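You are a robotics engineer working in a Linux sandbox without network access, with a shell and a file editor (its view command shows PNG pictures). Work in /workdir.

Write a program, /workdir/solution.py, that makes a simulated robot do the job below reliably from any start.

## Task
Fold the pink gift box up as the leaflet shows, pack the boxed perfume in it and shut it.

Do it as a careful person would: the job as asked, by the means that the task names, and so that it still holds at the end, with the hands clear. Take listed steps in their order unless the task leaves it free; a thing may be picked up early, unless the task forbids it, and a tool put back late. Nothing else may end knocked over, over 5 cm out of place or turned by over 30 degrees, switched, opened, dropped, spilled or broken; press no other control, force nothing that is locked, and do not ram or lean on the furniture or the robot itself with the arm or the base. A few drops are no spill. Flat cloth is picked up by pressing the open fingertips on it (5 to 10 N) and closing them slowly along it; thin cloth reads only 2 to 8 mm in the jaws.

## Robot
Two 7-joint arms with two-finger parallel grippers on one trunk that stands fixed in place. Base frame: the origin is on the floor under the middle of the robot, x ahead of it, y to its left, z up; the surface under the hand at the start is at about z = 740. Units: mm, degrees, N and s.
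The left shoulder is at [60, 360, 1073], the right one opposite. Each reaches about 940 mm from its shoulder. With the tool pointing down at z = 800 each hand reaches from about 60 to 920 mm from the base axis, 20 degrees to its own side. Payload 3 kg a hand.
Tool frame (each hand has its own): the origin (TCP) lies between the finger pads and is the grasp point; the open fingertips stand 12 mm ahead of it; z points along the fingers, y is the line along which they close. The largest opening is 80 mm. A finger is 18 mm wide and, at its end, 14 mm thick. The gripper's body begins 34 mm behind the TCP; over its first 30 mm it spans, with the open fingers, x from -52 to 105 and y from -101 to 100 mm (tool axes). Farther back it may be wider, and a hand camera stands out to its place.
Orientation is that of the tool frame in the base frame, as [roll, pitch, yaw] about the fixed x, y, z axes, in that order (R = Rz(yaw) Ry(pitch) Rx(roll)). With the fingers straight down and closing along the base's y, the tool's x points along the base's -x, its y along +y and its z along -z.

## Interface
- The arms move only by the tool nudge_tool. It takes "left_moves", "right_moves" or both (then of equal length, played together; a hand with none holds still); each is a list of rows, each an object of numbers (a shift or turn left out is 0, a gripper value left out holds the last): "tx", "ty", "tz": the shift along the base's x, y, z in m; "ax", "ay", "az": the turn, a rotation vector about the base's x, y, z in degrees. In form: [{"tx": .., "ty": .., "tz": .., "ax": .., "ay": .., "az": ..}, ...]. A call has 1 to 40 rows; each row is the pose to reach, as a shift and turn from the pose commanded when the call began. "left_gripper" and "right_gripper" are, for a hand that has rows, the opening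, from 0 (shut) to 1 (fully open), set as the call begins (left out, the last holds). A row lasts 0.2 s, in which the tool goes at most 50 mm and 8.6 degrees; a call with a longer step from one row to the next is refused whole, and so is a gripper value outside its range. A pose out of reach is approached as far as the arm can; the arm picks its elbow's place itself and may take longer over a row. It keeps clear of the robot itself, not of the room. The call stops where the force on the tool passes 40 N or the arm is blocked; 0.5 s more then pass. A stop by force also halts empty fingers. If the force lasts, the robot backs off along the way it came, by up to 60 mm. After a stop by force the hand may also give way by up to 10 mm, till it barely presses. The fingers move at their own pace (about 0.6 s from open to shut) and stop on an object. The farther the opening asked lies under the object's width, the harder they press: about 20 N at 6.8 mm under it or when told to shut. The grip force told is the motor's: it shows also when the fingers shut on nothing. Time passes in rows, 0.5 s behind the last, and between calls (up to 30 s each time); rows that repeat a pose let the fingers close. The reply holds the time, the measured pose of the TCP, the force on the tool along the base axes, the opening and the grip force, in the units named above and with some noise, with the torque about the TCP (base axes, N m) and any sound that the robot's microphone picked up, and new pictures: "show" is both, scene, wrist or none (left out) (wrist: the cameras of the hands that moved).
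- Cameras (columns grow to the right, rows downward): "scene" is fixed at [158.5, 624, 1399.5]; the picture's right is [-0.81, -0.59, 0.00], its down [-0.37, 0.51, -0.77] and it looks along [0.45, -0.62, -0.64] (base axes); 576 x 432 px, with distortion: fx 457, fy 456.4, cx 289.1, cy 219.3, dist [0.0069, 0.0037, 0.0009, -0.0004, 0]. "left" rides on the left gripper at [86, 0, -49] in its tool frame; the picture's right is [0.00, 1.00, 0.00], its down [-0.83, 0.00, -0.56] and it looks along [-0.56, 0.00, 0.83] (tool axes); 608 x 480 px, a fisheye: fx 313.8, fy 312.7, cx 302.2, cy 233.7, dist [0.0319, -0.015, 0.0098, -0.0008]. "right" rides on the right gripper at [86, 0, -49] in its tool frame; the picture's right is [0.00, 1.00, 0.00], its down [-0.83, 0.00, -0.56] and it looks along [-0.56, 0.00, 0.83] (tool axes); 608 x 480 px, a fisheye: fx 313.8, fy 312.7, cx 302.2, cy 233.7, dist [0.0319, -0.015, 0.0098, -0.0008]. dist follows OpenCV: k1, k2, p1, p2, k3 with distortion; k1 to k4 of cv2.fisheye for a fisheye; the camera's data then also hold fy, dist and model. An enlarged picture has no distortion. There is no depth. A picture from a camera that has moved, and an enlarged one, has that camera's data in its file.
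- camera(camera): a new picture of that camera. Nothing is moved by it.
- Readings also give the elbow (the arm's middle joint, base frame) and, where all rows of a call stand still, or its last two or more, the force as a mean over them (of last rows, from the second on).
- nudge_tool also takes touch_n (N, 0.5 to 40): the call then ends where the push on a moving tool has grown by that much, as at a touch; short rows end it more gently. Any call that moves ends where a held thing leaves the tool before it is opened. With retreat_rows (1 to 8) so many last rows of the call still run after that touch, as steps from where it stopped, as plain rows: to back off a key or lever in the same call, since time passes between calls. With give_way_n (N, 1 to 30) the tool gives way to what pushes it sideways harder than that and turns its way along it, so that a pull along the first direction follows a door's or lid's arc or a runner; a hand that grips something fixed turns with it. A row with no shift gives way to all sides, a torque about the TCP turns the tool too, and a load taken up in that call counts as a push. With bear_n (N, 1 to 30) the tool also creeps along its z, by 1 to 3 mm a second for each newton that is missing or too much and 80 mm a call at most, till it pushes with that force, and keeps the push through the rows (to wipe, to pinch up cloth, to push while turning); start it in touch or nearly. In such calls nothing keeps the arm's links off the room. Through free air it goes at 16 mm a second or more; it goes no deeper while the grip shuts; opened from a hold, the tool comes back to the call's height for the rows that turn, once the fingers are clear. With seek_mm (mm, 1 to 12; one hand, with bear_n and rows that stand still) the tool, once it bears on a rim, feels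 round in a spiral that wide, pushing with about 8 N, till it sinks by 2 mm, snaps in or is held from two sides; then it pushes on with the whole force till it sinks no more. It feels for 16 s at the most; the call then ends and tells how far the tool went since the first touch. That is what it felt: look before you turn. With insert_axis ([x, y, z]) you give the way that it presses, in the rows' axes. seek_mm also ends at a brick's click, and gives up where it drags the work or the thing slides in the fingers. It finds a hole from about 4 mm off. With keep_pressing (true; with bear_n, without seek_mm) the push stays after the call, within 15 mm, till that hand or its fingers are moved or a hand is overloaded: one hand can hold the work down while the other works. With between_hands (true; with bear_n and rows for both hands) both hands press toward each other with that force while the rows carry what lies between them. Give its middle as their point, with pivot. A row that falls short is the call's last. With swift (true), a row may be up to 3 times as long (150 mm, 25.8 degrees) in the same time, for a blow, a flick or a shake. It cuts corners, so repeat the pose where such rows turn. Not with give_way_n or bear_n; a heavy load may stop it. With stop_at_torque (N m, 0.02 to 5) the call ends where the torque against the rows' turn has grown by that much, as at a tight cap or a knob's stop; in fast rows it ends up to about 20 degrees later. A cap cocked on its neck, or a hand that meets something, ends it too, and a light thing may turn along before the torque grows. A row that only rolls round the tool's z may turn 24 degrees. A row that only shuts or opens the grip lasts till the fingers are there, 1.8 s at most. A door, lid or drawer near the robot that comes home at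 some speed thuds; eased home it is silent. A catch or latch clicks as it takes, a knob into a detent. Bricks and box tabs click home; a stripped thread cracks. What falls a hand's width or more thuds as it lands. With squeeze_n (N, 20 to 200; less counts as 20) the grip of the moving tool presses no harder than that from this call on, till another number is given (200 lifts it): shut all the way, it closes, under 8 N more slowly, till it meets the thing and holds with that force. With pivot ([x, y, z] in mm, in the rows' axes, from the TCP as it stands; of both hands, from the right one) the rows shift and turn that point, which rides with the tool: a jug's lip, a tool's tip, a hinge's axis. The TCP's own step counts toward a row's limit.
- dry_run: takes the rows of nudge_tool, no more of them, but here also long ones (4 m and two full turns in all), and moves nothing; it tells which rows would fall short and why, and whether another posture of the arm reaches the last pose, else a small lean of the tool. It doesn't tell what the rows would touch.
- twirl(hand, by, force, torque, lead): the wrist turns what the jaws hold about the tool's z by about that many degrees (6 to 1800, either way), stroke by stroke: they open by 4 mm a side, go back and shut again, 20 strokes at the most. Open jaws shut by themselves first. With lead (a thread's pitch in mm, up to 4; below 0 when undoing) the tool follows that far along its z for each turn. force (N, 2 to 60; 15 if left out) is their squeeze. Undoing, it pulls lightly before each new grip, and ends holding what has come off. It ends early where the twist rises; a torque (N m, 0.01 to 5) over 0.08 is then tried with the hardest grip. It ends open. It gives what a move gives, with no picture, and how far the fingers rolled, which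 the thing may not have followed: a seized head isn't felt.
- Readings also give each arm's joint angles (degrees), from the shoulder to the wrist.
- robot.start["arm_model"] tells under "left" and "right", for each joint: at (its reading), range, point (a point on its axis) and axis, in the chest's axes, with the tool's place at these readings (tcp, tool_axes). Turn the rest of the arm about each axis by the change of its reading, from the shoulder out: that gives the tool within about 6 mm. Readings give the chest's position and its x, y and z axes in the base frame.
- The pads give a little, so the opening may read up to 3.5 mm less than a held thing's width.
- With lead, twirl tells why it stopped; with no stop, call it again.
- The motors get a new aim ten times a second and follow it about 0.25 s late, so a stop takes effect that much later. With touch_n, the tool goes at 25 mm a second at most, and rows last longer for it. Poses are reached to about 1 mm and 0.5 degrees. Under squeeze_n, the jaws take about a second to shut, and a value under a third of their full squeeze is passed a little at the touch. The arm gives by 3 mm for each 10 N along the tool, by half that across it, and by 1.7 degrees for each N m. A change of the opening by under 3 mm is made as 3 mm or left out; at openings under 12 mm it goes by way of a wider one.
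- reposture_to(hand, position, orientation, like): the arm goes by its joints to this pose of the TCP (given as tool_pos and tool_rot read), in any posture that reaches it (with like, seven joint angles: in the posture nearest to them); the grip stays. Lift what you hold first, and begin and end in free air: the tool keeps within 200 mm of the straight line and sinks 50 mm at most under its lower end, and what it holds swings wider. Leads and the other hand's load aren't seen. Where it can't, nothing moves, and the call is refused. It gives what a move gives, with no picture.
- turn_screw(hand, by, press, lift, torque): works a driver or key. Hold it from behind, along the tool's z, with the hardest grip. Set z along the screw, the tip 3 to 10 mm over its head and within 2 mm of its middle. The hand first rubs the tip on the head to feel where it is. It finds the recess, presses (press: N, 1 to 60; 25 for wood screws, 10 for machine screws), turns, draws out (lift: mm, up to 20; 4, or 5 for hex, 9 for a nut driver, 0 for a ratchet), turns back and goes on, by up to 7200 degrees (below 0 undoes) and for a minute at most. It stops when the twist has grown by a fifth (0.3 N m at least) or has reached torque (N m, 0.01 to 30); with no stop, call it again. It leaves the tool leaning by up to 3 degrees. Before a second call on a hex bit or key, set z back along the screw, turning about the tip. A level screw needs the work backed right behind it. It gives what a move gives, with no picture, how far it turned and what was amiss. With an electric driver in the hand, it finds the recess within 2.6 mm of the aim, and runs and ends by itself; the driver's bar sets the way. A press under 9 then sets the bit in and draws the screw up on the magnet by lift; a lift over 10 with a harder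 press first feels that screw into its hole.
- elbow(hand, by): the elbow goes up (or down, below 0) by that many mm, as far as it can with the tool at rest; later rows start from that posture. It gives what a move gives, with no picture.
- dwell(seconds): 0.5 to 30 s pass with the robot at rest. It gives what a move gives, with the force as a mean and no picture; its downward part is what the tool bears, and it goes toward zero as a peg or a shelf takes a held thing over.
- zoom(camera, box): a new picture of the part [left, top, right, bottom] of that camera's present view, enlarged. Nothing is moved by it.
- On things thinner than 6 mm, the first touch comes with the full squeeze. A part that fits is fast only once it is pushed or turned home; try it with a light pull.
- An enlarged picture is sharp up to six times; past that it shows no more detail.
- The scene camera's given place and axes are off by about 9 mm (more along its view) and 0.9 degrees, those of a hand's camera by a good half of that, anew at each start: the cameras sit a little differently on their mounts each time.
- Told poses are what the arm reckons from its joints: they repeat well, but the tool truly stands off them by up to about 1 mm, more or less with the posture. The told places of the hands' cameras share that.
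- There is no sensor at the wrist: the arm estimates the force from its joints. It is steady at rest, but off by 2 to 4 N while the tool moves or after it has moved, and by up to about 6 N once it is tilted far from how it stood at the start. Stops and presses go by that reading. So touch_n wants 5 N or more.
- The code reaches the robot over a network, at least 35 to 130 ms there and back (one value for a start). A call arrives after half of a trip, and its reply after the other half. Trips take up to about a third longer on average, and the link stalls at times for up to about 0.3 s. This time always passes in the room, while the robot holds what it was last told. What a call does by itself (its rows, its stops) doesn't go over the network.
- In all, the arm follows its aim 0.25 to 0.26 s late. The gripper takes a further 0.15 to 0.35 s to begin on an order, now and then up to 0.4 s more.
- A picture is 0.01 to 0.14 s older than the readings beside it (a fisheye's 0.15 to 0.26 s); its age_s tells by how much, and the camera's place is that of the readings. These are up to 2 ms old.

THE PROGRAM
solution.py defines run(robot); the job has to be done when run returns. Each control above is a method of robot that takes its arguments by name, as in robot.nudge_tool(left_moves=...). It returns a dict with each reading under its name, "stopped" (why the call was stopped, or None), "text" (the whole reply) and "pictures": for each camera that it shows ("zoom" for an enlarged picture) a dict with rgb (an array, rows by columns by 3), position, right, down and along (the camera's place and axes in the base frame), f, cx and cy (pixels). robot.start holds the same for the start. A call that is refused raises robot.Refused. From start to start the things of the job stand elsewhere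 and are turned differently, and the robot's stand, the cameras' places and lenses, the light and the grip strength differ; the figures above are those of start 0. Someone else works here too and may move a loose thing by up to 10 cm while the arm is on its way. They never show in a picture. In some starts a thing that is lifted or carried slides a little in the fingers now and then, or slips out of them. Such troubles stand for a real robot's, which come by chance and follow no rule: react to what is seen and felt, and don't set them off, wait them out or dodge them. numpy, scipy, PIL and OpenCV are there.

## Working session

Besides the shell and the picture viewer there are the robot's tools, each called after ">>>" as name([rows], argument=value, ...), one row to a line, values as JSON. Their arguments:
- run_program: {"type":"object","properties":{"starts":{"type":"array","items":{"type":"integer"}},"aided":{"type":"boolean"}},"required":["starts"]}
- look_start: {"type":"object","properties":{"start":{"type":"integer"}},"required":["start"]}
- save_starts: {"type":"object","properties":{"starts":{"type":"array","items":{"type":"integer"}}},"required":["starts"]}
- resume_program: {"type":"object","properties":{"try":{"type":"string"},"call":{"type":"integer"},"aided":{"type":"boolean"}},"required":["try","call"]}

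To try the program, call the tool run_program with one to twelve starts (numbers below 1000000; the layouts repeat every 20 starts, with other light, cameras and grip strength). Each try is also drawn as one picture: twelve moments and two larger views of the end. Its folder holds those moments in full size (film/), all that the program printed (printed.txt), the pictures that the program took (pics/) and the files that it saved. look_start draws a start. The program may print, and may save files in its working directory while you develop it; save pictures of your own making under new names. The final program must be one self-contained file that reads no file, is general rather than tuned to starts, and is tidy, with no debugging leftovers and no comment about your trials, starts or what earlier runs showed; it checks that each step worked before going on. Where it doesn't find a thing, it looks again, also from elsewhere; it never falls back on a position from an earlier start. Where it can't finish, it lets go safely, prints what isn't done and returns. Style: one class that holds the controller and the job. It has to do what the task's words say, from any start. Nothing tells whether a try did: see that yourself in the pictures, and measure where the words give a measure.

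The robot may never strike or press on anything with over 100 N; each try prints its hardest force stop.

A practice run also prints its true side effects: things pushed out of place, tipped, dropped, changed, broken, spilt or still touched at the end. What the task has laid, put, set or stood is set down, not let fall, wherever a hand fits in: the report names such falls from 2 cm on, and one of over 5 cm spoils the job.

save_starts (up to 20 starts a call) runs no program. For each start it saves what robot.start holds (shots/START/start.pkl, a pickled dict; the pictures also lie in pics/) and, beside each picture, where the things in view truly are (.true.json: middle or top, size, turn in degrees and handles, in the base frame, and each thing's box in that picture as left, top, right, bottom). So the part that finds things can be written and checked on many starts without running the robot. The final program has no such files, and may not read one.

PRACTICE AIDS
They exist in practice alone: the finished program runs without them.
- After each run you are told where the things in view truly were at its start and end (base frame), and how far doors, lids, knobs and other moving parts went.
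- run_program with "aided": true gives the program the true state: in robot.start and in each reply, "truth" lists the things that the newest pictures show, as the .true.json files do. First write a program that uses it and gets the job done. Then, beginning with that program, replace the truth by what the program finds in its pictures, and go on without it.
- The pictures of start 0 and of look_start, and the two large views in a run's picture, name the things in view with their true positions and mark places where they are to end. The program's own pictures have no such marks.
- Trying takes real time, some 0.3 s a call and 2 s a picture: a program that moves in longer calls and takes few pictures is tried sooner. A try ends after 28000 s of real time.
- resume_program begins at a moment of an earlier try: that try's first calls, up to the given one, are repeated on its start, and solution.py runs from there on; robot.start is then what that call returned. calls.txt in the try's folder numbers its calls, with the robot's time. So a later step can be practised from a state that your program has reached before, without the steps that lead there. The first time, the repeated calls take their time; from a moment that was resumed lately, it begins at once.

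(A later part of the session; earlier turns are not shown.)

```bash
cd /workdir && ls -la . exp sim tools runs && cat mk.sh p.sh && wc -l exp/*.py sim/*.py tools/*.py
```

```text
.:
total 72
drwxr-xr-x 10 agent agent  4096 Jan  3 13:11 .
drwxr-xr-x 22 root  root   4096 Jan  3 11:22 ..
drwxr-xr-x  2 agent agent  4096 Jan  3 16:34 exp
-rwxr-xr-x  1 agent agent    44 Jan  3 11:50 mk.sh
-rwxr-xr-x  1 agent agent   108 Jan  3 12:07 p.sh
drwxr-xr-x  2 agent agent  4096 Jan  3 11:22 pics
drwxr-xr-x 37 agent agent  4096 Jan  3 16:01 runs
drwxr-xr-x 22 agent agent  4096 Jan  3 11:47 shots
drwxr-xr-x  2 agent agent  4096 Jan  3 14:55 sim
-rw-r--r--  1 agent agent 20850 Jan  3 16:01 solution.py
drwxr-xr-x  3 agent agent  4096 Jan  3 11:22 start0
drwxr-xr-x  2 agent agent  4096 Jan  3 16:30 tools
drwxr-xr-x  2 agent agent  4096 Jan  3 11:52 view

exp:
total 132
drwxr-xr-x  2 agent agent  4096 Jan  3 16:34 .
drwxr-xr-x 10 agent agent  4096 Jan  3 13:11 ..
-rw-r--r--  1 agent agent  1226 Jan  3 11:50 e1.py
-rw-r--r--  1 agent agent  1186 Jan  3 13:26 e10.py
-rw-r--r--  1 agent agent   478 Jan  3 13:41 e11.py
-rw-r--r--  1 agent agent   686 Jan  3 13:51 e12.py
-rw-r--r--  1 agent agent    95 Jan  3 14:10 e13.py
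-rw-r--r--  1 agent agent    61 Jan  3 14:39 e14.py
-rw-r--r--  1 agent agent   625 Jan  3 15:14 e15.py
-rw-r--r--  1 agent agent   657 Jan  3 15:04 e16.py
-rw-r--r--  1 agent agent  1108 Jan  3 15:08 e17.py
-rw-r--r--  1 agent agent   604 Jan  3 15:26 e18.py
-rw-r--r--  1 agent agent   680 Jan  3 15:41 e19.py
-rw-r--r--  1 agent agent   582 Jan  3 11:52 e2.py
-rw-r--r--  1 agent agent   574 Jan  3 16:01 e20.py
-rw-r--r--  1 agent agent   587 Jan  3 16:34 e21.py
-rw-r--r--  1 agent agent   927 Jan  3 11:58 e3.py
-rw-r--r--  1 agent agent  1257 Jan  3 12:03 e4.py
-rw-r--r--  1 agent agent  1444 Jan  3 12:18 e5.py
-rw-r--r--  1 agent agent  1062 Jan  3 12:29 e6.py
-rw-r--r--  1 agent agent  1058 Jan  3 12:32 e7.py
-rw-r--r--  1 agent agent  1124 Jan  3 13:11 e8.py
-rw-r--r--  1 agent agent   107 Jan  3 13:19 e9.py
-rw-r--r--  1 agent agent 11178 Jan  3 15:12 lib.py
-rw-r--r--  1 agent agent  1103 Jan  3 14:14 s0.py
-rw-r--r--  1 agent agent  1723 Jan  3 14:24 s1.py
-rw-r--r--  1 agent agent  1656 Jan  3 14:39 s2.py
-rw-r--r--  1 agent agent  4616 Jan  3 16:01 s3.py
-rw-r--r--  1 agent agent  4379 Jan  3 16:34 s4.py

runs:
total 148
drwxr-xr-x 37 agent agent 4096 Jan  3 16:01 .
drwxr-xr-x 10 agent agent 4096 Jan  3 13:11 ..
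drwxr-xr-x  4 agent agent 4096 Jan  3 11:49 002_start16
drwxr-xr-x  4 agent agent 4096 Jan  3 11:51 003_start0
drwxr-xr-x  4 agent agent 4096 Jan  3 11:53 004_start0
drwxr-xr-x  4 agent agent 4096 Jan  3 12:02 005_start0
drwxr-xr-x  4 agent agent 4096 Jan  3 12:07 006_start0
drwxr-xr-x  4 agent agent 4096 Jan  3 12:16 007_start0
drwxr-xr-x  4 agent agent 4096 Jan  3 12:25 008_start0
drwxr-xr-x  4 agent agent 4096 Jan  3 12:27 009_start0
drwxr-xr-x  4 agent agent 4096 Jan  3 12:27 009_start11
drwxr-xr-x  3 agent agent 4096 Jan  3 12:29 010_start0
drwxr-xr-x  3 agent agent 4096 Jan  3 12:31 011_start0
drwxr-xr-x  3 agent agent 4096 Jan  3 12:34 012_start0
drwxr-xr-x  4 agent agent 4096 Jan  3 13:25 013_start0
drwxr-xr-x  3 agent agent 4096 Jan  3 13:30 014_start0
drwxr-xr-x  3 agent agent 4096 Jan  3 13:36 015_start0
drwxr-xr-x  3 agent agent 4096 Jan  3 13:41 016_start0
drwxr-xr-x  3 agent agent 4096 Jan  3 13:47 017_start0
drwxr-xr-x  4 agent agent 4096 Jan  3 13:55 018_start0
drwxr-xr-x  4 agent agent 4096 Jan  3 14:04 019_start0
drwxr-xr-x  4 agent agent 4096 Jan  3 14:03 019_start15
drwxr-xr-x  4 agent agent 4096 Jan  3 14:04 019_start5
drwxr-xr-x  4 agent agent 4096 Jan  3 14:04 019_start7
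drwxr-xr-x  4 agent agent 4096 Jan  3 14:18 020_start0
drwxr-xr-x  4 agent agent 4096 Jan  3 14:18 020_start5
drwxr-xr-x  4 agent agent 4096 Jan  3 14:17 020_start7
drwxr-xr-x  3 agent agent 4096 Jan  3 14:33 021_start0
drwxr-xr-x  3 agent agent 4096 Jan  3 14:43 022_start0
drwxr-xr-x  3 agent agent 4096 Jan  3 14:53 023_start0
drwxr-xr-x  3 agent agent 4096 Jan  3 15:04 024_start0
drwxr-xr-x  3 agent agent 4096 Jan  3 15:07 025_start0
drwxr-xr-x  4 agent agent 4096 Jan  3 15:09 026_start0
drwxr-xr-x  4 agent agent 4096 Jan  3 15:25 027_start0
drwxr-xr-x  4 agent agent 4096 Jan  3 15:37 028_start0
drwxr-xr-x  4 agent agent 4096 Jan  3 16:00 029_start0
drwxr-xr-x  4 agent agent 4096 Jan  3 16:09 030_start0

sim:
total 36
drwxr-xr-x  2 agent agent  4096 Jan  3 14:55 .
drwxr-xr-x 10 agent agent  4096 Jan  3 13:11 ..
-rw-r--r--  1 agent agent   186 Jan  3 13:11 go.py
-rw-r--r--  1 agent agent 14387 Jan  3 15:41 mock.py
-rw-r--r--  1 agent agent  7001 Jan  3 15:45 model.py

tools:
total 36
drwxr-xr-x  2 agent agent 4096 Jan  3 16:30 .
drwxr-xr-x 10 agent agent 4096 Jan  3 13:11 ..
-rw-r--r--  1 agent agent 1614 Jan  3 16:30 comfort.py
-rw-r--r--  1 agent agent 1488 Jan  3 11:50 geom_fit.py
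-rw-r--r--  1 agent agent  806 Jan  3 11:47 mont.py
-rw-r--r--  1 agent agent 1384 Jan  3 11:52 ortho.py
-rw-r--r--  1 agent agent  709 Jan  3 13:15 plan_all.py
-rw-r--r--  1 agent agent 1332 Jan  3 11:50 poses.json
-rw-r--r--  1 agent agent 1059 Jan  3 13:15 room.py
#!/bin/bash
cat "$@" > /workdir/solution.py
#!/bin/bash
d=$(ls -d /workdir/runs/* | tail -${1:-1} | head -1); echo $d; cut -c1-${2:-230} $d/printed.txt
   31 exp/e1.py
   20 exp/e10.py
   11 exp/e11.py
   13 exp/e12.py
    3 exp/e13.py
    3 exp/e14.py
   13 exp/e15.py
   10 exp/e16.py
   17 exp/e17.py
   11 exp/e18.py
   13 exp/e19.py
   14 exp/e2.py
   11 exp/e20.py
   12 exp/e21.py
   17 exp/e3.py
   23 exp/e4.py
   25 exp/e5.py
   21 exp/e6.py
   19 exp/e7.py
   18 exp/e8.py
    3 exp/e9.py
  187 exp/lib.py
   18 exp/s0.py
   28 exp/s1.py
   24 exp/s2.py
   72 exp/s3.py
   65 exp/s4.py
    4 sim/go.py
  191 sim/mock.py
  106 sim/model.py
   22 tools/comfort.py
   32 tools/geom_fit.py
   18 tools/mont.py
   24 tools/ortho.py
   13 tools/plan_all.py
   12 tools/room.py
 1124 total
```

```bash
cd /workdir && cat exp/lib.py exp/s0.py
```

```text
import numpy as np, cv2, pickle, json
from scipy.spatial.transform import Rotation as Rot, Slerp
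np.set_printoptions(precision=1,suppress=True,linewidth=200)
A=np.array
def fm(v,n=1): return ','.join(f'{x+0:.{n}f}' for x in v)
def unit(v):
    v=A(v,float);return v/np.linalg.norm(v)
def rx(d): return Rot.from_euler('x',d,degrees=True).as_matrix()
def ry(d): return Rot.from_euler('y',d,degrees=True).as_matrix()
def rz(d): return Rot.from_euler('z',d,degrees=True).as_matrix()
def frame(z,x):
    z=unit(z);x=A(x,float);x=unit(x-z*(x@z));return np.column_stack([x,np.cross(z,x),z])
DOWN=frame([0,0,-1],[-1,0,0])
L,R_='left','right'
def ang(Ra,Rb): return np.degrees(np.linalg.norm(Rot.from_matrix(Ra@Rb.T).as_rotvec()))
class Ctl:
    def __init__(s,robot):
        s.robot=robot;s.last=robot.start;s.cmd={h:s.meas(h) for h in (L,R_)};s.T={};s.n=0
        s.note(robot.start)
    def note(s,r):
        if 'left_tool_pos' in r: s.last=r
        s.now={}
        for t in r.get('truth',[]) or []:
            n=t['name'].replace('pink gift box ','');s.T[n]=t;s.now[n]=t
        return r
    def meas(s,h):
        return A(s.last[h+'_tool_pos'],float),Rot.from_euler('xyz',s.last[h+'_tool_rot'],degrees=True).as_matrix()
    def setbox(s,x,y,yaw,z=740.):
        s.bo=A([x,y,z],float);s.bR=rz(yaw)
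    def W(s,p,R=None):
        return (s.bo+s.bR@A(p,float),s.bR@R) if R is not None else s.bo+s.bR@A(p,float)
    def B(s,p): return s.bR.T@(A(p,float)-s.bo)
    def rows(s,paths,step,astep):
        n=max(len(p) for p in paths.values())
        cur={h:s.cmd[h] for h in paths};out={h:[] for h in paths}
        for i in range(n):
            k=1;tg={}
            for h,p in paths.items():
                tg[h]=p[min(i,len(p)-1)]
                k=max(k,int(np.ceil(np.linalg.norm(tg[h][0]-cur[h][0])/step-1e-6)),int(np.ceil(ang(tg[h][1],cur[h][1])/astep-1e-6)))
            for h in paths:
                rv=Rot.from_matrix(tg[h][1]@cur[h][1].T).as_rotvec()
                for j in range(1,k+1):
                    out[h].append((cur[h][0]+(tg[h][0]-cur[h][0])*j/k,Rot.from_rotvec(rv*j/k).as_matrix()@cur[h][1]))
                cur[h]=tg[h]
        return out
    def enc(s,h,poses):
        p0,R0=s.cmd[h];o=[]
        for p,R in poses:
            d=(p-p0)/1000;rv=Rot.from_matrix(R@R0.T).as_rotvec(degrees=True)
            o.append(dict(tx=float(d[0]),ty=float(d[1]),tz=float(d[2]),ax=float(rv[0]),ay=float(rv[1]),az=float(rv[2])))
        return o
    def go(s,left=None,right=None,step=40,astep=8,gl=None,gr=None,show=None,tag='',free=False,**kw):
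        paths={}
        for h,p,g in ((L,left,gl),(R_,right,gr)):
            if p is None and g is not None: p=[s.cmd[h]]*4
            if p is not None: paths[h]=[p] if isinstance(p,tuple) else list(p)
        rows=s.rows(paths,step,astep);n=len(next(iter(rows.values())));i=0
        while i<n:
            j=min(n,i+40)
            for k in range(i,j):
                if any(ang(rows[h][k][1],s.cmd[h][1])>170 for h in rows): j=k;break
            a=dict(kw)
            for h in rows: a[h+'_moves']=s.enc(h,rows[h][i:j])
            if gl is not None: a['left_gripper']=gl/80
            if gr is not None: a['right_gripper']=gr/80
            if show and j==n: a['show']=show
            r=s.note(s.robot.nudge_tool(**a));s.n+=1
            for h in rows: s.cmd[h]=rows[h][j-1]
            i=j
            soft=any(k in kw for k in ('bear_n','give_way_n'))
            if r['stopped'] or soft:
                for h in rows: s.cmd[h]=s.meas(h)
            else:
                for h in rows:
                    if np.linalg.norm(s.meas(h)[0]-s.cmd[h][0])>8: print('  OFF',h,s.meas(h)[0]-s.cmd[h][0],round(ang(s.meas(h)[1],s.cmd[h][1])),r['text'][:300].split('clock')[0])
            if r['stopped']: break
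        if tag is not None or r['stopped']: s.report(tag,list(rows),r)
        if free:
            for h in rows: s.cmd[h]=s.meas(h)
        return r
    def report(s,tag,hs,r):
        o=f'[{s.n}] {tag} t={r["clock"]:.0f}'
        for h in hs:
            if hasattr(s,'bo'): o+=f' {h[0].upper()} p={fm(s.B(s.meas(h)[0]),0)} e={fm(s.bR.T@(s.meas(h)[0]-s.cmd[h][0]))} F={fm(s.bR.T@A(r[h+"_wrist_force"]),0)} o={r[h+"_opening"]:.0f}'
            else: o+=f' {h[0].upper()} p={s.meas(h)[0]} F={r[h+"_wrist_force"]}'
        if r['stopped']: o+=' STOP '+str(r['stopped']).replace('the force on the tool changed by as much as was asked','touch').split(';')[0][:110]
        for k in r:
            if 'sound' in k or 'heard' in k: o+=f' {k}={r[k]}'
        print(o,s.angles(False) if s.now else '')
    SHORT={'front wall':'F','back wall':'B','lid':'LID','tuck flap':'TUCK','left front ear':'lfe','right front ear':'rfe','left back ear':'lbe','right back ear':'rbe','left outer wall':'lo','right outer wall':'ro','left wall top':'lt','right wall top':'rt','left inner wall':'li','right inner wall':'ri','left lid wing':'lw','right lid wing':'rw'}
    def angles(s,pr=True):
        o=' '.join(f'{v}={s.now[k]["now"]:.0f}' for k,v in s.SHORT.items() if k in s.now and abs(s.now[k]['now'])>0.5)
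        b=s.now.get('pink gift box')
        o=f"| {o} | {fm(b['centre'],0)} {b['yaw']:.0f} {b['tilt']}" if b else '| '+o
        if pr: print('      ',o)
        return o
    def cam(s,c='scene'):
        r=s.note(s.robot.camera(camera=c));s.n+=1;print(f'[{s.n}] cam {c}');s.angles();return r
    def zoom(s,c,box):
        s.n+=1;return s.note(s.robot.zoom(camera=c,box=[int(b) for b in box]))
    def dwell(s,t):
        s.n+=1;r=s.note(s.robot.dwell(seconds=t));s.report('dwell',[L,R_],r);return r
def project(pic,P):
    P=np.atleast_2d(P)-A(pic['position']);x=P@A(pic['right']);y=P@A(pic['down']);z=P@A(pic['along'])
    f=pic['f'];fy=pic.get('fy',f);d=pic.get('dist')
    if pic.get('model')=='fisheye':
        r=np.hypot(x,y)+1e-12;t=np.arctan2(r,z);t=t*(1+d[0]*t**2+d[1]*t**4+d[2]*t**6+d[3]*t**8);u=x/r*t;v=y/r*t
    else:
        u=x/z;v=y/z
        if d is not None:
            r2=u*u+v*v;k=1+d[0]*r2+d[1]*r2**2+d[4]*r2**3
            u,v=u*k+2*d[2]*u*v+d[3]*(r2+2*u*u),v*k+d[2]*(r2+2*v*v)+2*d[3]*u*v
    return np.column_stack([pic['cx']+f*u,pic['cy']+fy*v])
def truebox(c):
    M={'pink gift box':('centre',(0,0)),'front wall':('pivot',(0.15,-54)),'back wall':('pivot',(-0.1,54)),'left outer wall':('pivot',(-88.3,-0.3)),'right outer wall':('pivot',(88.25,0.05)),'inside':('top',(-0.1,3.9))}
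    a=[];b=[]
    for n,(k,p) in M.items():
        if n in c.now: a.append(p);b.append(c.now[n][k][:2])
    for n,p,par in (('left wall top',(-146.2,-0.5),['left outer wall']),('right wall top',(146.3,0.2),['right outer wall']),('lid',(-0.3,111.9),['back wall'])):
        if n in c.now and all(q in c.now for q in par):
            t=np.radians(c.now[par[0]]['now']);p0=A(M[par[0]][1]);a.append(p0+(A(p)-p0)*np.cos(t));b.append(c.now[n]['pivot'][:2])
    a=A(a);b=A(b);a0=a-a.mean(0);b0=b-b.mean(0)
    y=np.degrees(np.arctan2((a0[:,0]*b0[:,1]-a0[:,1]*b0[:,0]).sum(),(a0*b0).sum()))
    o=b.mean(0)-rz(y)[:2,:2]@a.mean(0);c.setbox(o[0],o[1],y);return A([o[0],o[1],y])
def sind(a): return np.sin(np.radians(a))
def cosd(a): return np.cos(np.radians(a))
def hand(cam,lean=0,toward=0):
    return Rot.from_rotvec(A([-sind(toward),cosd(toward),0])*lean,degrees=True).as_matrix()@frame([0,0,-1],[cosd(cam),sind(cam),0])
def _at(s,p,R,loc=(0,0,12)): return s.W(A(p,float)-R@A(loc,float),R)
Ctl.at=_at
def _up(s,h,z): return (s.cmd[h][0]+A([0,0,z]),s.cmd[h][1])
Ctl.up=_up
def _yawof(s,h):
    R=s.bR.T@s.cmd[h][1];z=R[:,2];ax=np.cross(z,[0,0,-1]);n=np.linalg.norm(ax)
    if n>1e-9: R=Rot.from_rotvec(ax/n*np.arctan2(n,-z[2])).as_matrix()@R
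    a=np.degrees(np.arctan2(R[1,0],R[0,0]));lo=-345 if h==L else -195
    return (a-lo)%360+lo
def _travel(s,h,tgt,z=130):
    """up, over (turning the safe way round), to above the target"""
    p0,R0=s.cmd[h];a0=_yawof(s,h);keep=s.cmd[h];s.cmd[h]=tgt;a1=_yawof(s,h);s.cmd[h]=keep
    zz=max(740+z,tgt[0][2]);pa=A([p0[0],p0[1],max(zz,p0[2])]);pb=A([tgt[0][0],tgt[0][1],zz])
    Rm=s.bR@hand((a0+a1)/2) if abs(a1-a0)>100 else Rot.from_rotvec(Rot.from_matrix(tgt[1]@R0.T).as_rotvec()/2).as_matrix()@R0
    return [(pa,R0),((pa+pb)/2,Rm),(pb,tgt[1])]
Ctl.travel=_travel

def dirw(c,v): return [float(x) for x in c.bR@unit(v)]
HINGE={'F':(None,(0,-54),(-1,0,0)),'B':(None,(0,54),(1,0,0)),'LID':('B',(0,111.9),(1,0,0)),'TUCK':('LID',(0,216.6),(1,0,0))}
for _n,_s in (('l',-1),('r',1)):
    for _k,_p,_x in (('fe','F',85),('be','B',85),('o',None,88.3),('t',_n+'o',146.3),('i',_n+'t',153.05),('w','LID',77)): HINGE[_n+_k]=(_p,(_x*_s,0),(0,-_s,0))
def pframe(n,a):
    if n is None: return np.eye(3),A([0,0,1.5])
    par,pv,ax=HINGE[n];Rp,tp=pframe(par,a);r=Rot.from_rotvec(A(ax)*np.radians(a.get(n,0))).as_matrix();p=A([*pv,0.])
    return Rp@r,tp+Rp@(p-r@p)
def ppoint(n,a,p): R,t=pframe(n,a);return R@A(p,float)+t
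def angs(c): return {v:c.T[k]['now'] for k,v in c.SHORT.items() if k in c.T}
SIDE={1:R_,-1:L};G={L:'gl',R_:'gr'};SN={1:'r',-1:'l'}
def mv(c,h,path,g=None,**kw): return c.go(**{h:path,G[h]:g},**kw)
def cam_az(h,a): return (a+345)%360-345 if h==L else (a+195)%360-195
class Kin:
    def __init__(s,m,chest,side):
        s.at=A(m['at']);s.lo,s.hi=A(m['range']).T;s.pt=A(m['point'])+chest;s.ax=A(m['axis']);s.ax/=np.linalg.norm(s.ax,axis=1)[:,None]
        s.tcp=A(m['tcp'])+chest;u,_,v=np.linalg.svd(A(m['tool_axes']).T);s.R=u@v;s.side=side
    def fk(s,q):
        R=np.eye(3);t=np.zeros(3);P=[];X=[];rs=Rot.from_rotvec(s.ax*np.radians(q-s.at)[:,None]).as_matrix()
        for i in range(7):
            P.append(R@s.pt[i]+t);X.append(R@s.ax[i]);t=t+R@(s.pt[i]-rs[i]@s.pt[i]);R=R@rs[i]
        return R@s.tcp+t,R@s.R,A(P),A(X)
    def swivel(s,q):
        _,_,P,X=s.fk(A(q,float));d=unit(P[5]-P[1]);out=unit(np.cross(d,[0,0,1.]));up=np.cross(out,d);e=P[3]-P[1]
        return np.degrees(np.arctan2(s.side*e@out,e@up))
    def ik(s,q,p,R,sw=None,it=40):
        q=A(q,float).copy()
        for k in range(it):
            p0,R0,P,X=s.fk(q);e=np.r_[(p-p0)/300,Rot.from_matrix(R@R0.T).as_rotvec()];J=np.vstack([np.cross(X,p0-P).T/300,X.T])
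            if sw is not None:
                a=s.swivel(q);e=np.r_[e,np.radians(sw-a)];J=np.vstack([J,[(s.swivel(q+d*0.1)-a)/0.1 for d in np.eye(7)]])
            dq=J.T@np.linalg.solve(J@J.T+1e-4*np.eye(len(e)),e);q+=np.degrees(dq)*min(1,0.3/(np.abs(dq).max()+1e-9))
            if np.linalg.norm(e)<1e-3: break
        return q
def kin(c,h): return Kin(c.robot.start['arm_model'][h] if 'arm_model' in c.robot.start else pickle.load(open('/workdir/shots/0/start.pkl','rb'))['arm_model'][h],A([0,0,1073.]),1 if h==R_ else -1)
def swing(c,h,pose,sw=55):
    k=kin(c,h);sd=k.side;q=k.ik([-30,55,80,125,-65,70,20],*pose,sw);q[6]=(q[6]+225)%360-225
    e=Rot.from_matrix(pose[1]).as_euler('xyz',degrees=True)
    r=c.note(c.robot.reposture_to(hand=h,position=[float(v) for v in pose[0]],orientation=[float(v) for v in e],like=[float(v) for v in q]));c.n+=1;c.cmd[h]=c.meas(h)
    print('swing',h,fm(q,0),'got',fm(r[h+'_joint angles'],0),f"t={r['clock']:.0f}",r['stopped'] or '')
def joints(c): print('   q',*[f"{h[0]} {fm(c.last[h+'_joint angles'],0)} sw={kin(c,h).swivel(c.last[h+'_joint angles']):.0f}" for h in (L,R_)])
def square(c,tx,ty):
    truebox(c);R=hand(-90)
    P=lambda s,z:c.at([s*178,0,z],R)
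    c.go(left=c.travel(L,P(-1,60),100),right=c.travel(R_,P(1,60),100),gl=0,gr=0,tag=None)
    c.go(left=[P(-1,z) for z in (30,12,5,2,0)],right=[P(1,z) for z in (30,12,5,2,0)],tag=None)
    y0=np.degrees(np.arctan2(c.bR[1,0],c.bR[0,0]));o0=c.bo.copy();pl=[];pr=[]
    for t in np.linspace(0,1,7)[1:]:
        c.setbox(o0[0]+(tx-o0[0])*t,o0[1]+(ty-o0[1])*t,y0+(-90-y0)*t);pl.append(P(-1,0));pr.append(P(1,0))
    c.go(left=pl,right=pr,step=20,astep=5,tag='drag')
    c.go(left=c.up(L,40),right=c.up(R_,40),tag=None,free=True);truebox(c)
def hold(c,h,p,R,n=25,loc=(0,0,12),k=0.6):
    c.go(**{h:[c.at([p[0],p[1],z],R,loc) for z in (12,6,4,3)]},tag=None)
    ax=unit(k*c.cmd[h][1][:,2]+(1-k)*A([0,0,-1.]))
    c.go(**{h:[c.cmd[h]]*5},bear_n=n,insert_axis=[float(v) for v in ax],keep_pressing=True,tag='hold');truebox(c)
def front_hold(c):
    R=hand(-270,20,90)
    c.go(left=c.travel(L,c.at([-30,26,30],R),30),right=c.travel(R_,c.at([45,-135,40],hand(-90)),100),gl=80,gr=0,tag=None)
    hold(c,L,[-30,26],R,loc=(6,0,12))
```

```bash
cd /workdir && cat exp/s1.py exp/s2.py exp/s3.py
```

```text
OUT=A([(-211,-38),(-211,38),(-124,194),(-63,264),(63,264),(124,194),(211,38),(211,-38),(135,-94),(110,-107.5),(85,-112.3),(-85,-112.3),(-110,-107.5),(-135,-94)],float)
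def place(c):
    truebox(c);P=OUT@c.bR[:2,:2].T+c.bo[:2];pf=c.T['boxed perfume']['centre']
    return max(P[:,0].min()+112.3-10,410),max(c.bo[1],pf[1]+320)
def face(hinge,b,r,sg=-1,t=1.5):
    """(y,z) of the point r along a wall's outer face"""
    return hinge+sg*(r*cosd(b)+t*sind(b)),1.5+r*sind(b)-t*cosd(b)
def front_lift(c):
    RL=hand(-270,24,90)
    P=lambda y,z,l=0:c.at([38,y,z],hand(0,l,-90),(0,-13.5,12))
    c.go(left=c.travel(L,c.at([-24,0,30],RL),30),right=c.travel(R_,P(-135,30),60),gl=80,gr=0,tag=None,free=True)
    hold(c,L,[-24,0],RL,loc=(6,0,12))
    c.go(right=[P(-125,20),P(-118,8),P(-117,2),P(-116,0.6),P(-113,0.6),P(-111,0.6),P(-111,0.6)],tag=None)
    aa=[0]*6+[4,9,15,22,30,38,45,50]
    c.go(right=[P(-54-57*cosd(a),0.6+57*sind(a),np.clip(a-15,0,15)) for a in aa],bear_n=10,insert_axis=dirw(c,[0,1,0]),tag='lift')
    c.dwell(1)
    c.go(right=P(-130,40,10),tag='off',free=True);truebox(c)
def front_fold(c,tops=(147,)):
    R=hand(-90,20,-90);RL=hand(-270,20,90)
    Q=lambda b:c.at([50,*face(-54,b,np.interp(b,[8,45],[52,48]))],R,(-8.7,0,12))
    c.go(left=[c.up(L,25),c.at([-30,26,20],RL)],right=[c.cmd[R_],c.at([50,-125,30],R,(-8.7,0,12))],tag=None,free=True)
    hold(c,L,[-30,26],RL,loc=(6,0,12));a=8
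    c.go(right=[c.at([50,-122,z],R,(-8.7,0,12)) for z in (12,7.5)],tag=None)
    for top in tops:
        c.go(right=[Q(b) for b in np.linspace(a,top,int((top-a)/14)+2)],step=30,tag=f'fold {top}')
        c.dwell(5);a=60
        c.go(right=[Q(b) for b in np.linspace(top,a,6)],step=30,tag='off')
    print(truebox(c))
def back_lift(c):
    RH=hand(-90,20,-90);R=hand(-90)
    P=lambda x,a:c.at([x,54+178*cosd(a),0.6+178*sind(a)],R,(0,(13.5+15)*np.sign(R[0,1]),12))
    c.go(left=c.up(L,60),right=c.up(R_,80),tag=None,free=True);truebox(c)
    c.go(left=c.travel(L,P(-80,8),90),gl=30,tag=None,free=True)
    c.go(right=c.travel(R_,c.at([25,-2,30],RH),110),gr=80,tag=None,free=True)
    hold(c,R_,[25,-2],RH,n=28,loc=(6,0,12))
    c.go(left=[P(-78,3),P(-77,0.6),P(-76,0)]+[P(-66,0)]*3,tag='pre')
    c.go(left=[P(-66,a) for a in (2,5,9,14,20)],tag='lift')
    c.go(left=[P(-66,a) for a in range(28,109,10)],tag='lift');c.dwell(1.5)
    c.go(left=[P(-66,a) for a in (95,80,68)]+[P(-100,68)],tag='off',free=True);print(truebox(c))
def side_press(c,s,n=25):
    h=SIDE[s];RH=hand(90*s-90)
    mv(c,h,c.travel(h,c.at([184*s,0,30],RH),90),66,tag=None,free=True);truebox(c)
    hold(c,h,[184*s,0],RH,n=n)
def back_fold(c,top=149):
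    Q=lambda b,r,l:c.at([-10,*face(54,b,r,1)],hand(-90,l,90),(8.7,0,12))
    b0=angs(c)['B'];t=ppoint('TUCK',angs(c),[0,268,-1.5]);R=hand(-90)
    E=lambda y,z:c.at([-10,y,z],R,(8.7,0,12))
    mv(c,L,c.travel(L,E(t[1]+10,t[2]+20),t[2]+50)+[E(t[1]+10,t[2]-15)],0,tag='behind',free=True)
    c.go(left=[E(54+213*cosd(b),1.5+213*sind(b)-15) for b in np.arange(b0,86,8)]+[Q(b,195,(b-85)*1.4) for b in (95,105)],tag='push')
    c.go(left=[Q(b,r,32) for b,r in ((112,170),(118,140),(123,110),(127,80),(130,60),(133,48))],step=20,tag='down')
    c.go(left=[Q(b,48,32) for b in np.linspace(136,top,4)],tag='over');c.dwell(5)
    c.go(left=[Q(b,r,32) for b,r in ((135,48),(122,60),(115,100),(105,140),(90,190),(75,205))],tag='off',free=True);print(truebox(c))
def ear_pt(c,s,wall,a,r,z):
    """outer face of the ear, r from its crease, at height z"""
    sg=1 if wall=='B' else -1;y0=sg*(54+(z-1.5)/np.tan(np.radians(82)))
    return A([s*(85+r*cosd(a)+1.5*sind(a)),y0-sg*(r*sind(a)-1.5*cosd(a)),z])
def back_ear(c,s,top=150):
    h=SIDE[s];g=50
    def P(a,r,z,t,gap=0):
        az=90*s-90-s*t;R=hand(az,np.interp(t,[0,90],[25,16]),az)
        return c.at(ear_pt(c,s,'B',a,r,z)+gap*A([s*sind(t),cosd(t),0]),R,(-8.7*np.clip((abs(a-t)+5)/15,0,1)*(a>=t),-s*g/2,12))
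    p=P(-8,85,25,0,8)
    mv(c,h,c.travel(h,(p[0]+A([0,0,30]),p[1]),250)+[p,P(-8,45,13,0,8)],g,tag=None,free=True)
    mv(c,h,[P(a,41,13,0) for a in (-5,10,25,40,55,62)],tag='low');c.dwell(1)
    mv(c,h,[P(40,41,13,0),P(20,41,14,0),P(20,41,27,10)]+[P(a,40,27,a-10) for a in (35,50,65)],tag='mid')
    mv(c,h,[P(a,np.interp(a,[65,100],[40,36]),np.interp(a,[90,110],[27,30]),min(a-10,90)) for a in np.linspace(75,top,8)],tag='ear');c.dwell(4)
    mv(c,h,[P(a,37,30,90) for a in np.linspace(top,90,5)]+[P(90,37,30,90,9)],tag=None)
    mv(c,h,(c.cmd[h][0]+c.bR@A([0,-20,45]),c.cmd[h][1]),tag='out',free=True)
def front_ear(c,s,top=152):
    h=SIDE[s];g=40;az=90*s-90;R=hand(az,25,az)
    def P(a,r,z,gap=0):
        return c.at(ear_pt(c,s,'F',a,r,z)+A([0,-gap,0]),R,(-8.7,-s*(g/2+np.interp(a,[75,105],[13.5,0])),12))
    mv(c,h,[P(-8,41,80,10),P(-8,41,30,10),P(-8,41,13,10)],g,tag=None,free=True)
    mv(c,h,[P(a,41,13) for a in (-5,10,25,40,55,70,80)],tag='low');c.dwell(1)
    mv(c,h,[P(55,41,13),P(35,41,14),P(35,41,31)]+[P(a,41,31) for a in (50,65,80)],tag='mid')
    mv(c,h,[P(a,np.interp(a,[80,110],[41,34]),31) for a in np.linspace(90,top,7)],tag='ear');c.dwell(4)
    mv(c,h,[P(a,36,31) for a in np.linspace(top,70,6)]+[P(70,36,80)],tag='out',free=True)
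def ears(c,s):
    back_ear(c,s);front_ear(c,s);truebox(c)
def wall_hold(c,s):
    h=SIDE[s];az=90*s-90;R=hand(az,25,az);P=lambda d,y=-54:c.at([s*(48+d*sind(25)),y,33+d*cosd(25)],R)
    mv(c,h,c.travel(h,P(50,-60),110)+[P(0,-60),P(0)],40,tag=None,free=True)
    mv(c,h,None,0,squeeze_n=40,tag='pinch');truebox(c)
def side_lift(c,s):
    h=SIDE[s];o=SIDE[-s];out=90-90*s
    def P(f,tilt=0,lean=30,e=11,r=121.5):
        q=A([176.6+r*cosd(f),1.5+r*sind(f)]);q=A([-88.3+q[0]*cosd(tilt)-q[1]*sind(tilt),q[0]*sind(tilt)+q[1]*cosd(tilt)])-e*A([sind(lean),cosd(lean)])
        return c.at([s*q[0],-15 if lean==0 else -28,q[1]],hand(-90,lean,out),(0,s*13.5,12))
    p0,R0=c.cmd[o];piv=c.W([-88.3*s,0,0])
    def Hd(t):
        r=Rot.from_rotvec(c.bR@A([0,-s*t,0]),degrees=True).as_matrix();return piv+r@(p0-piv),r@R0
    w=P(-5,14,r=145)
    c.go(**{h:c.travel(h,(w[0]+A([0,0,40]),w[1]),110),G[h]:0},tag=None,free=True)
    c.go(**{o:[Hd(t) for t in (3,7,11,14,14)],h:[c.cmd[h],w]},tag='tilt')
    mv(c,h,[P(-5,14,r=123),P(2,14,r=123)],tag='under')
    c.go(**{o:[Hd(t) for t in (11,8,5,2,0,0)],h:[P(f,t) for f,t in ((9,11),(16,8),(23,5),(31,2),(36,0),(36,0))]},tag='down')
    press(c,o)
    mv(c,h,[P(f,0,l,e) for f,l,e in ((44,30,11),(52,30,12),(60,30,13),(68,24,14),(76,17,14),(84,9,14),(92,2,14),(98,0,14))],tag='up');c.dwell(2)
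def press(c,h,n=15):
    mv(c,h,[c.cmd[h]]*6,bear_n=n,insert_axis=[0,0,-1],keep_pressing=True,tag='hold');truebox(c)
def raise_back(c,h):
    s=1 if h==R_ else -1;E=lambda y,z:c.at([30*s,y,z],hand(-90),(8.7,0,12))
    mv(c,h,c.travel(h,E(165,240),250)+[E(165,183),E(100,190),E(50,195),E(30,195)],0,tag='raise',free=True);c.dwell(2)
    mv(c,h,[E(110,195),E(110,250)],tag='off')
def side_roll(c,s):
    h=SIDE[s];R=hand(-90);g=48;n=SN[s];a=angs(c)
    P=lambda u,z,g=g:c.at([s*u,0,z],R,(0,s*(g/2+13.5),12))
    mv(c,h,[P(100,102,0),P(130,102,0)],tag=None);mv(c,h,[c.cmd[h]]*3+[P(89,105)],g,tag='up2')
    mv(c,h,[P(88.3+1.5*cosd(f)-r*sind(f),59.5+r*cosd(f)+1.5*sind(f)) for f,r in zip(range(15,91,15),(47,48,49,50,51,51))],tag='over');c.dwell(2)
    mv(c,h,[P(37.3,50)],tag='down')
    T=lambda g,z:c.at([s*(90.5-g/2),0,z],R)
    mv(c,h,[T(40,50)]*3,40,tag='40');mv(c,h,[T(40,z) for z in (40,30,20)],tag='low')
    for g in (32,24,17,11): mv(c,h,[T(g,20)]*3,g,tag=str(g))
    mv(c,h,[T(11,17)]*2,tag=None)
    mv(c,h,[c.cmd[h]]*6,bear_n=22,tag='palm');latch(c,h)
def latch(c,h):
    for k in range(3):
        r=mv(c,h,[c.cmd[h]]*10,0,bear_n=28,squeeze_n=20+15*k,tag='close')
        r2=mv(c,h,[c.cmd[h]]*10,13,bear_n=26,tag='home')
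        if r.get('heard') or r2.get('heard'): break
    mv(c,h,[c.cmd[h]]*4,24,tag=None);mv(c,h,c.up(h,70),tag='out',free=True)
def wall_free(c,h):
    s=1 if h==R_ else -1
    mv(c,h,[c.cmd[h]]*4,30,tag=None,free=True);mv(c,h,(c.cmd[h][0]+c.bR@A([s*25,-4,60]),c.cmd[h][1]),tag=None,free=True)
```

```bash
cd /workdir && cat exp/s4.py exp/e21.py; cat /tmp/t.py
```

```text
def best_q(k,pose,sw):
    best=None
    for q5 in (-90,0,80):
        q=k.ik([-10,20+sw/2,10+sw,125,q5,60,0],*pose,sw,60)
        if q[5]<0: q[4]+=180;q[5]*=-1;q[6]+=180;q=k.ik(q,*pose,sw)
        q[4]=(q[4]+180)%360-180;q[6]=(q[6]+225)%360-225;m=min(np.minimum(q-k.lo,k.hi-q).min(),q[5]-5)-np.linalg.norm(k.fk(q)[0]-pose[0])
        if best is None or m>best[0]: best=(m,q)
    return best[1]
def posture(c,h,pose,sw):
    q=best_q(kin(c,h),pose,sw);e=Rot.from_matrix(pose[1]).as_euler('xyz',degrees=True)
    r=c.note(c.robot.reposture_to(hand=h,position=[float(v) for v in pose[0]],orientation=[float(v) for v in e],like=[float(v) for v in q]));c.n+=1;c.cmd[h]=c.meas(h)
    print('posture',h,fm(q,0),'got',fm(r[h+'_joint angles'],0),f"t={r['clock']:.0f}",r['stopped'] or '')
def level(s,lean=78): return hand(270-90*s,lean,90-90*s)
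def wing(c,s,gmin=12):
    h=SIDE[s];R=level(s);z=118
    def P(a,r,g=40,gap=0):
        return c.at([s*(77+r*cosd(a)+1.5*sind(a)),54+gap-r*sind(a)+1.5*cosd(a),z],R,(8.7,-s*(g/2+np.interp(a,[75,105],[13.5,0])),12))
    T=lambda g,u=50:c.at([s*u,56.5-g/2,z],R,(8.7,0,12))
    posture(c,h,c.at([s*240,20,240],R),10)
    mv(c,h,[P(0,90,gap=12),P(0,42,gap=10)],40,tag=None,free=True)
    mv(c,h,[P(a,np.interp(a,[75,105],[42,33])) for a in np.linspace(-8,75,12)],tag='w75')
    mv(c,h,[P(a,np.interp(a,[75,105],[42,33])) for a in np.linspace(80,130,10)],tag='w130')
    mv(c,h,[T(27)]*3,27,tag='27');mv(c,h,[T(gmin)]*3,gmin,tag='sq');c.dwell(4)
    mv(c,h,[T(27),T(40),T(40)],40,tag=None);mv(c,h,[T(40,75),T(40,115)],tag='off');mv(c,h,c.at([s*240,20,240],R),tag=None)
def mid_hold(c,s,lean=12):
    h=SIDE[s];az=90*s-90;R=hand(az,lean,az);P=lambda d:c.at([s*(20+d*sind(lean)),-54,31+d*cosd(lean)],R)
    posture(c,h,c.at([s*240,-70,240],R),40)
    mv(c,h,[c.at([s*110,-110,120],R),c.at([s*32,-110,85],R),P(50),P(0)],30,tag=None,free=True)
    mv(c,h,None,0,squeeze_n=40,tag='pinch');press(c,h)
def mid_free(c,s,lean=12):
    h=SIDE[s];mv(c,h,[c.cmd[h]]*4,24,tag=None,free=True);R=c.cmd[h][1];p=c.cmd[h][0]
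    mv(c,h,[(p+c.bR@A(d),R) for d in ([s*10,0,50],[s*10,-60,55],[s*200,-60,190])],tag=None,free=True)
def rim_hold(c,s):
    h=SIDE[s];R=level(s);P=lambda z,u=85.5:c.at([s*u,-6,z],R,(-8.7,0,12))
    posture(c,h,c.at([s*240,0,240],R),10)
    mv(c,h,[P(100,120),P(75),P(64),P(61.5)],56,tag=None,free=True);press(c,h,18)
def flap(c,s,back=92,lean=22):
    h=SIDE[s];az=90*s-90
    def P(f,l=0,r=22): return c.at([s*38,54+104.7*sind(f)-r*sind(l),59.4+104.7*cosd(f)+r*cosd(l)],hand(az,l,-90))
    mv(c,h,c.travel(h,P(0,0,90),250)+[P(0)],40,tag='flap',free=True);mv(c,h,None,0,squeeze_n=30,tag='pinch')
    mv(c,h,[P(f,lean*f/back) for f in np.linspace(0,back,13)[1:]],tag='back');c.dwell(5)
    mv(c,h,[P(f,l) for f,l in ((80,18),(70,14),(58,10))],tag='ease')
    mv(c,h,None,36,tag='open');mv(c,h,c.up(h,70),tag='up',free=True)
def pack(c,lean=10):
    h=R_;t=c.T['boxed perfume'];y0=np.degrees(np.arctan2(c.bR[1,0],c.bR[0,0]));az=(t['yaw']-y0+90)%180-90
    p=c.B(t['centre']);P=lambda z:c.at([p[0],p[1],z],hand(az))
    mv(c,h,c.travel(h,P(60),200)+[P(19)],70,tag='at',free=True);mv(c,h,[c.cmd[h]]*6,0,squeeze_n=20,tag='grip')
    R=hand(0,lean,-90);Q=lambda z:c.at([0,3,3+z+22.5*sind(lean)],R,(0,0,31))
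    mv(c,h,[c.up(h,110),Q(125),Q(70),Q(20),Q(6)],tag='in')
    mv(c,h,[Q(1)],tag='down',step=3);mv(c,h,None,53,tag='open');mv(c,h,c.up(h,110),tag='out');print(c.B(c.T['boxed perfume']['centre']),c.T['boxed perfume']['yaw'])
def lidpt(f,r,t=1.5): return 54-r*sind(f)+t*cosd(f),59.4+r*cosd(f)+t*sind(f)
def close(c,s):
    h=SIDE[s];R=level(s,70)
    P=lambda y,z,g=80,u=45:c.at([s*u,y,z],R,(-8.7,s*g/2,12))
    def Q(f,r,g=80,u=45,gap=0):
        y,z=lidpt(f,r,1.5+gap);return P(y,z-(29 if f<0 else 0),g,u)
    posture(c,h,c.at([s*240,80,240],R),10)
    mv(c,h,[Q(-78,84,u=130),Q(-78,84)],80,tag='under',free=True)
    mv(c,h,[Q(f,90) for f in range(-66,0,7)]+[Q(0,65)],tag='up')
    mv(c,h,[Q(f,r) for f,r in ((8,72),(16,78),(24,80),(32,78),(40,74),(48,70),(56,66))],tag='56')
    for g in (66,56,48,42): mv(c,h,[Q(56,66,g)]*3,g,tag=f'g{g}')
    mv(c,h,[Q(f,66,42) for f in (60,64,68,72)],tag='72')
    mv(c,h,[Q(72,66,66)]*4,66,tag='open')
    mv(c,h,[Q(f,r,66) for f,r in ((76,70),(80,75),(84,80),(87,85))],tag='87')
    mv(c,h,[c.cmd[h]]*10,bear_n=12,insert_axis=[0,0,-1],tag='press');mv(c,h,c.up(h,70),tag='off',free=True);c.dwell(3)
def run(robot):
    c=Ctl(robot);truebox(c);c.SHORT={k:v for k,v in c.SHORT.items() if v in('B','LID','TUCK','lw','rw')}
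    mv(c,L,c.at([-240,0,240],hand(-150)),tag=None,free=True)
    wing(c,-1);joints(c)
    wall_free(c,R_);mv(c,R_,[c.at([100,-110,110],hand(0,25,0)),c.at([240,-60,240],hand(0,10,0))],tag=None);truebox(c)
    mid_hold(c,-1);wing(c,1);joints(c)
    posture(c,R_,c.at([220,40,300],hand(0)),30)
    flap(c,1);joints(c)
    mid_free(c,-1);truebox(c)
    pack(c);joints(c)
    mv(c,R_,c.at([240,0,240],hand(0)),tag=None);truebox(c)
    rim_hold(c,1);close(c,-1);joints(c)
import sys;sys.path.insert(0,'/workdir/sim')
from go import *
ang={'front wall':90,'back wall':90,**{f'{s} {w} ear':90 for s in('left','right') for w in('front','back')},**{f'{s} {w}':90 for s in('left','right') for w in('outer wall','wall top','inner wall')}}
m=Mock(0,pose=(525,156,-87),ang=ang,mu_finger=0.6,lo=-130);m.lock('right');m.lock('left')
for n in ('front wall','back wall'): m.m.joint(n).range[:]=np.radians([89,90.5])
g=code('exp/lib.py','exp/s0.py','exp/s1.py','exp/s2.py','exp/s3.py','exp/s4.py','exp/e21.py');c=g['Ctl'](m);g['truebox'](c);hand=g['hand']
c.SHORT={}
c.go(left=c.at([-150,60,300],hand(-90)),right=c.at([220,-30,300],hand(-90)))
g['swing'](c,'left',c.at([-200,0,260],hand(-150)));g['swing'](c,'right',c.at([220,0,200],hand(-30)))
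g['wall_hold'](c,1);g['press'](c,'right');m.start=m.reply(None);m.frames=[];g['run'](m)
pickle.dump((m.frames,m.arm),open('/tmp/fr.pkl','wb'))
```

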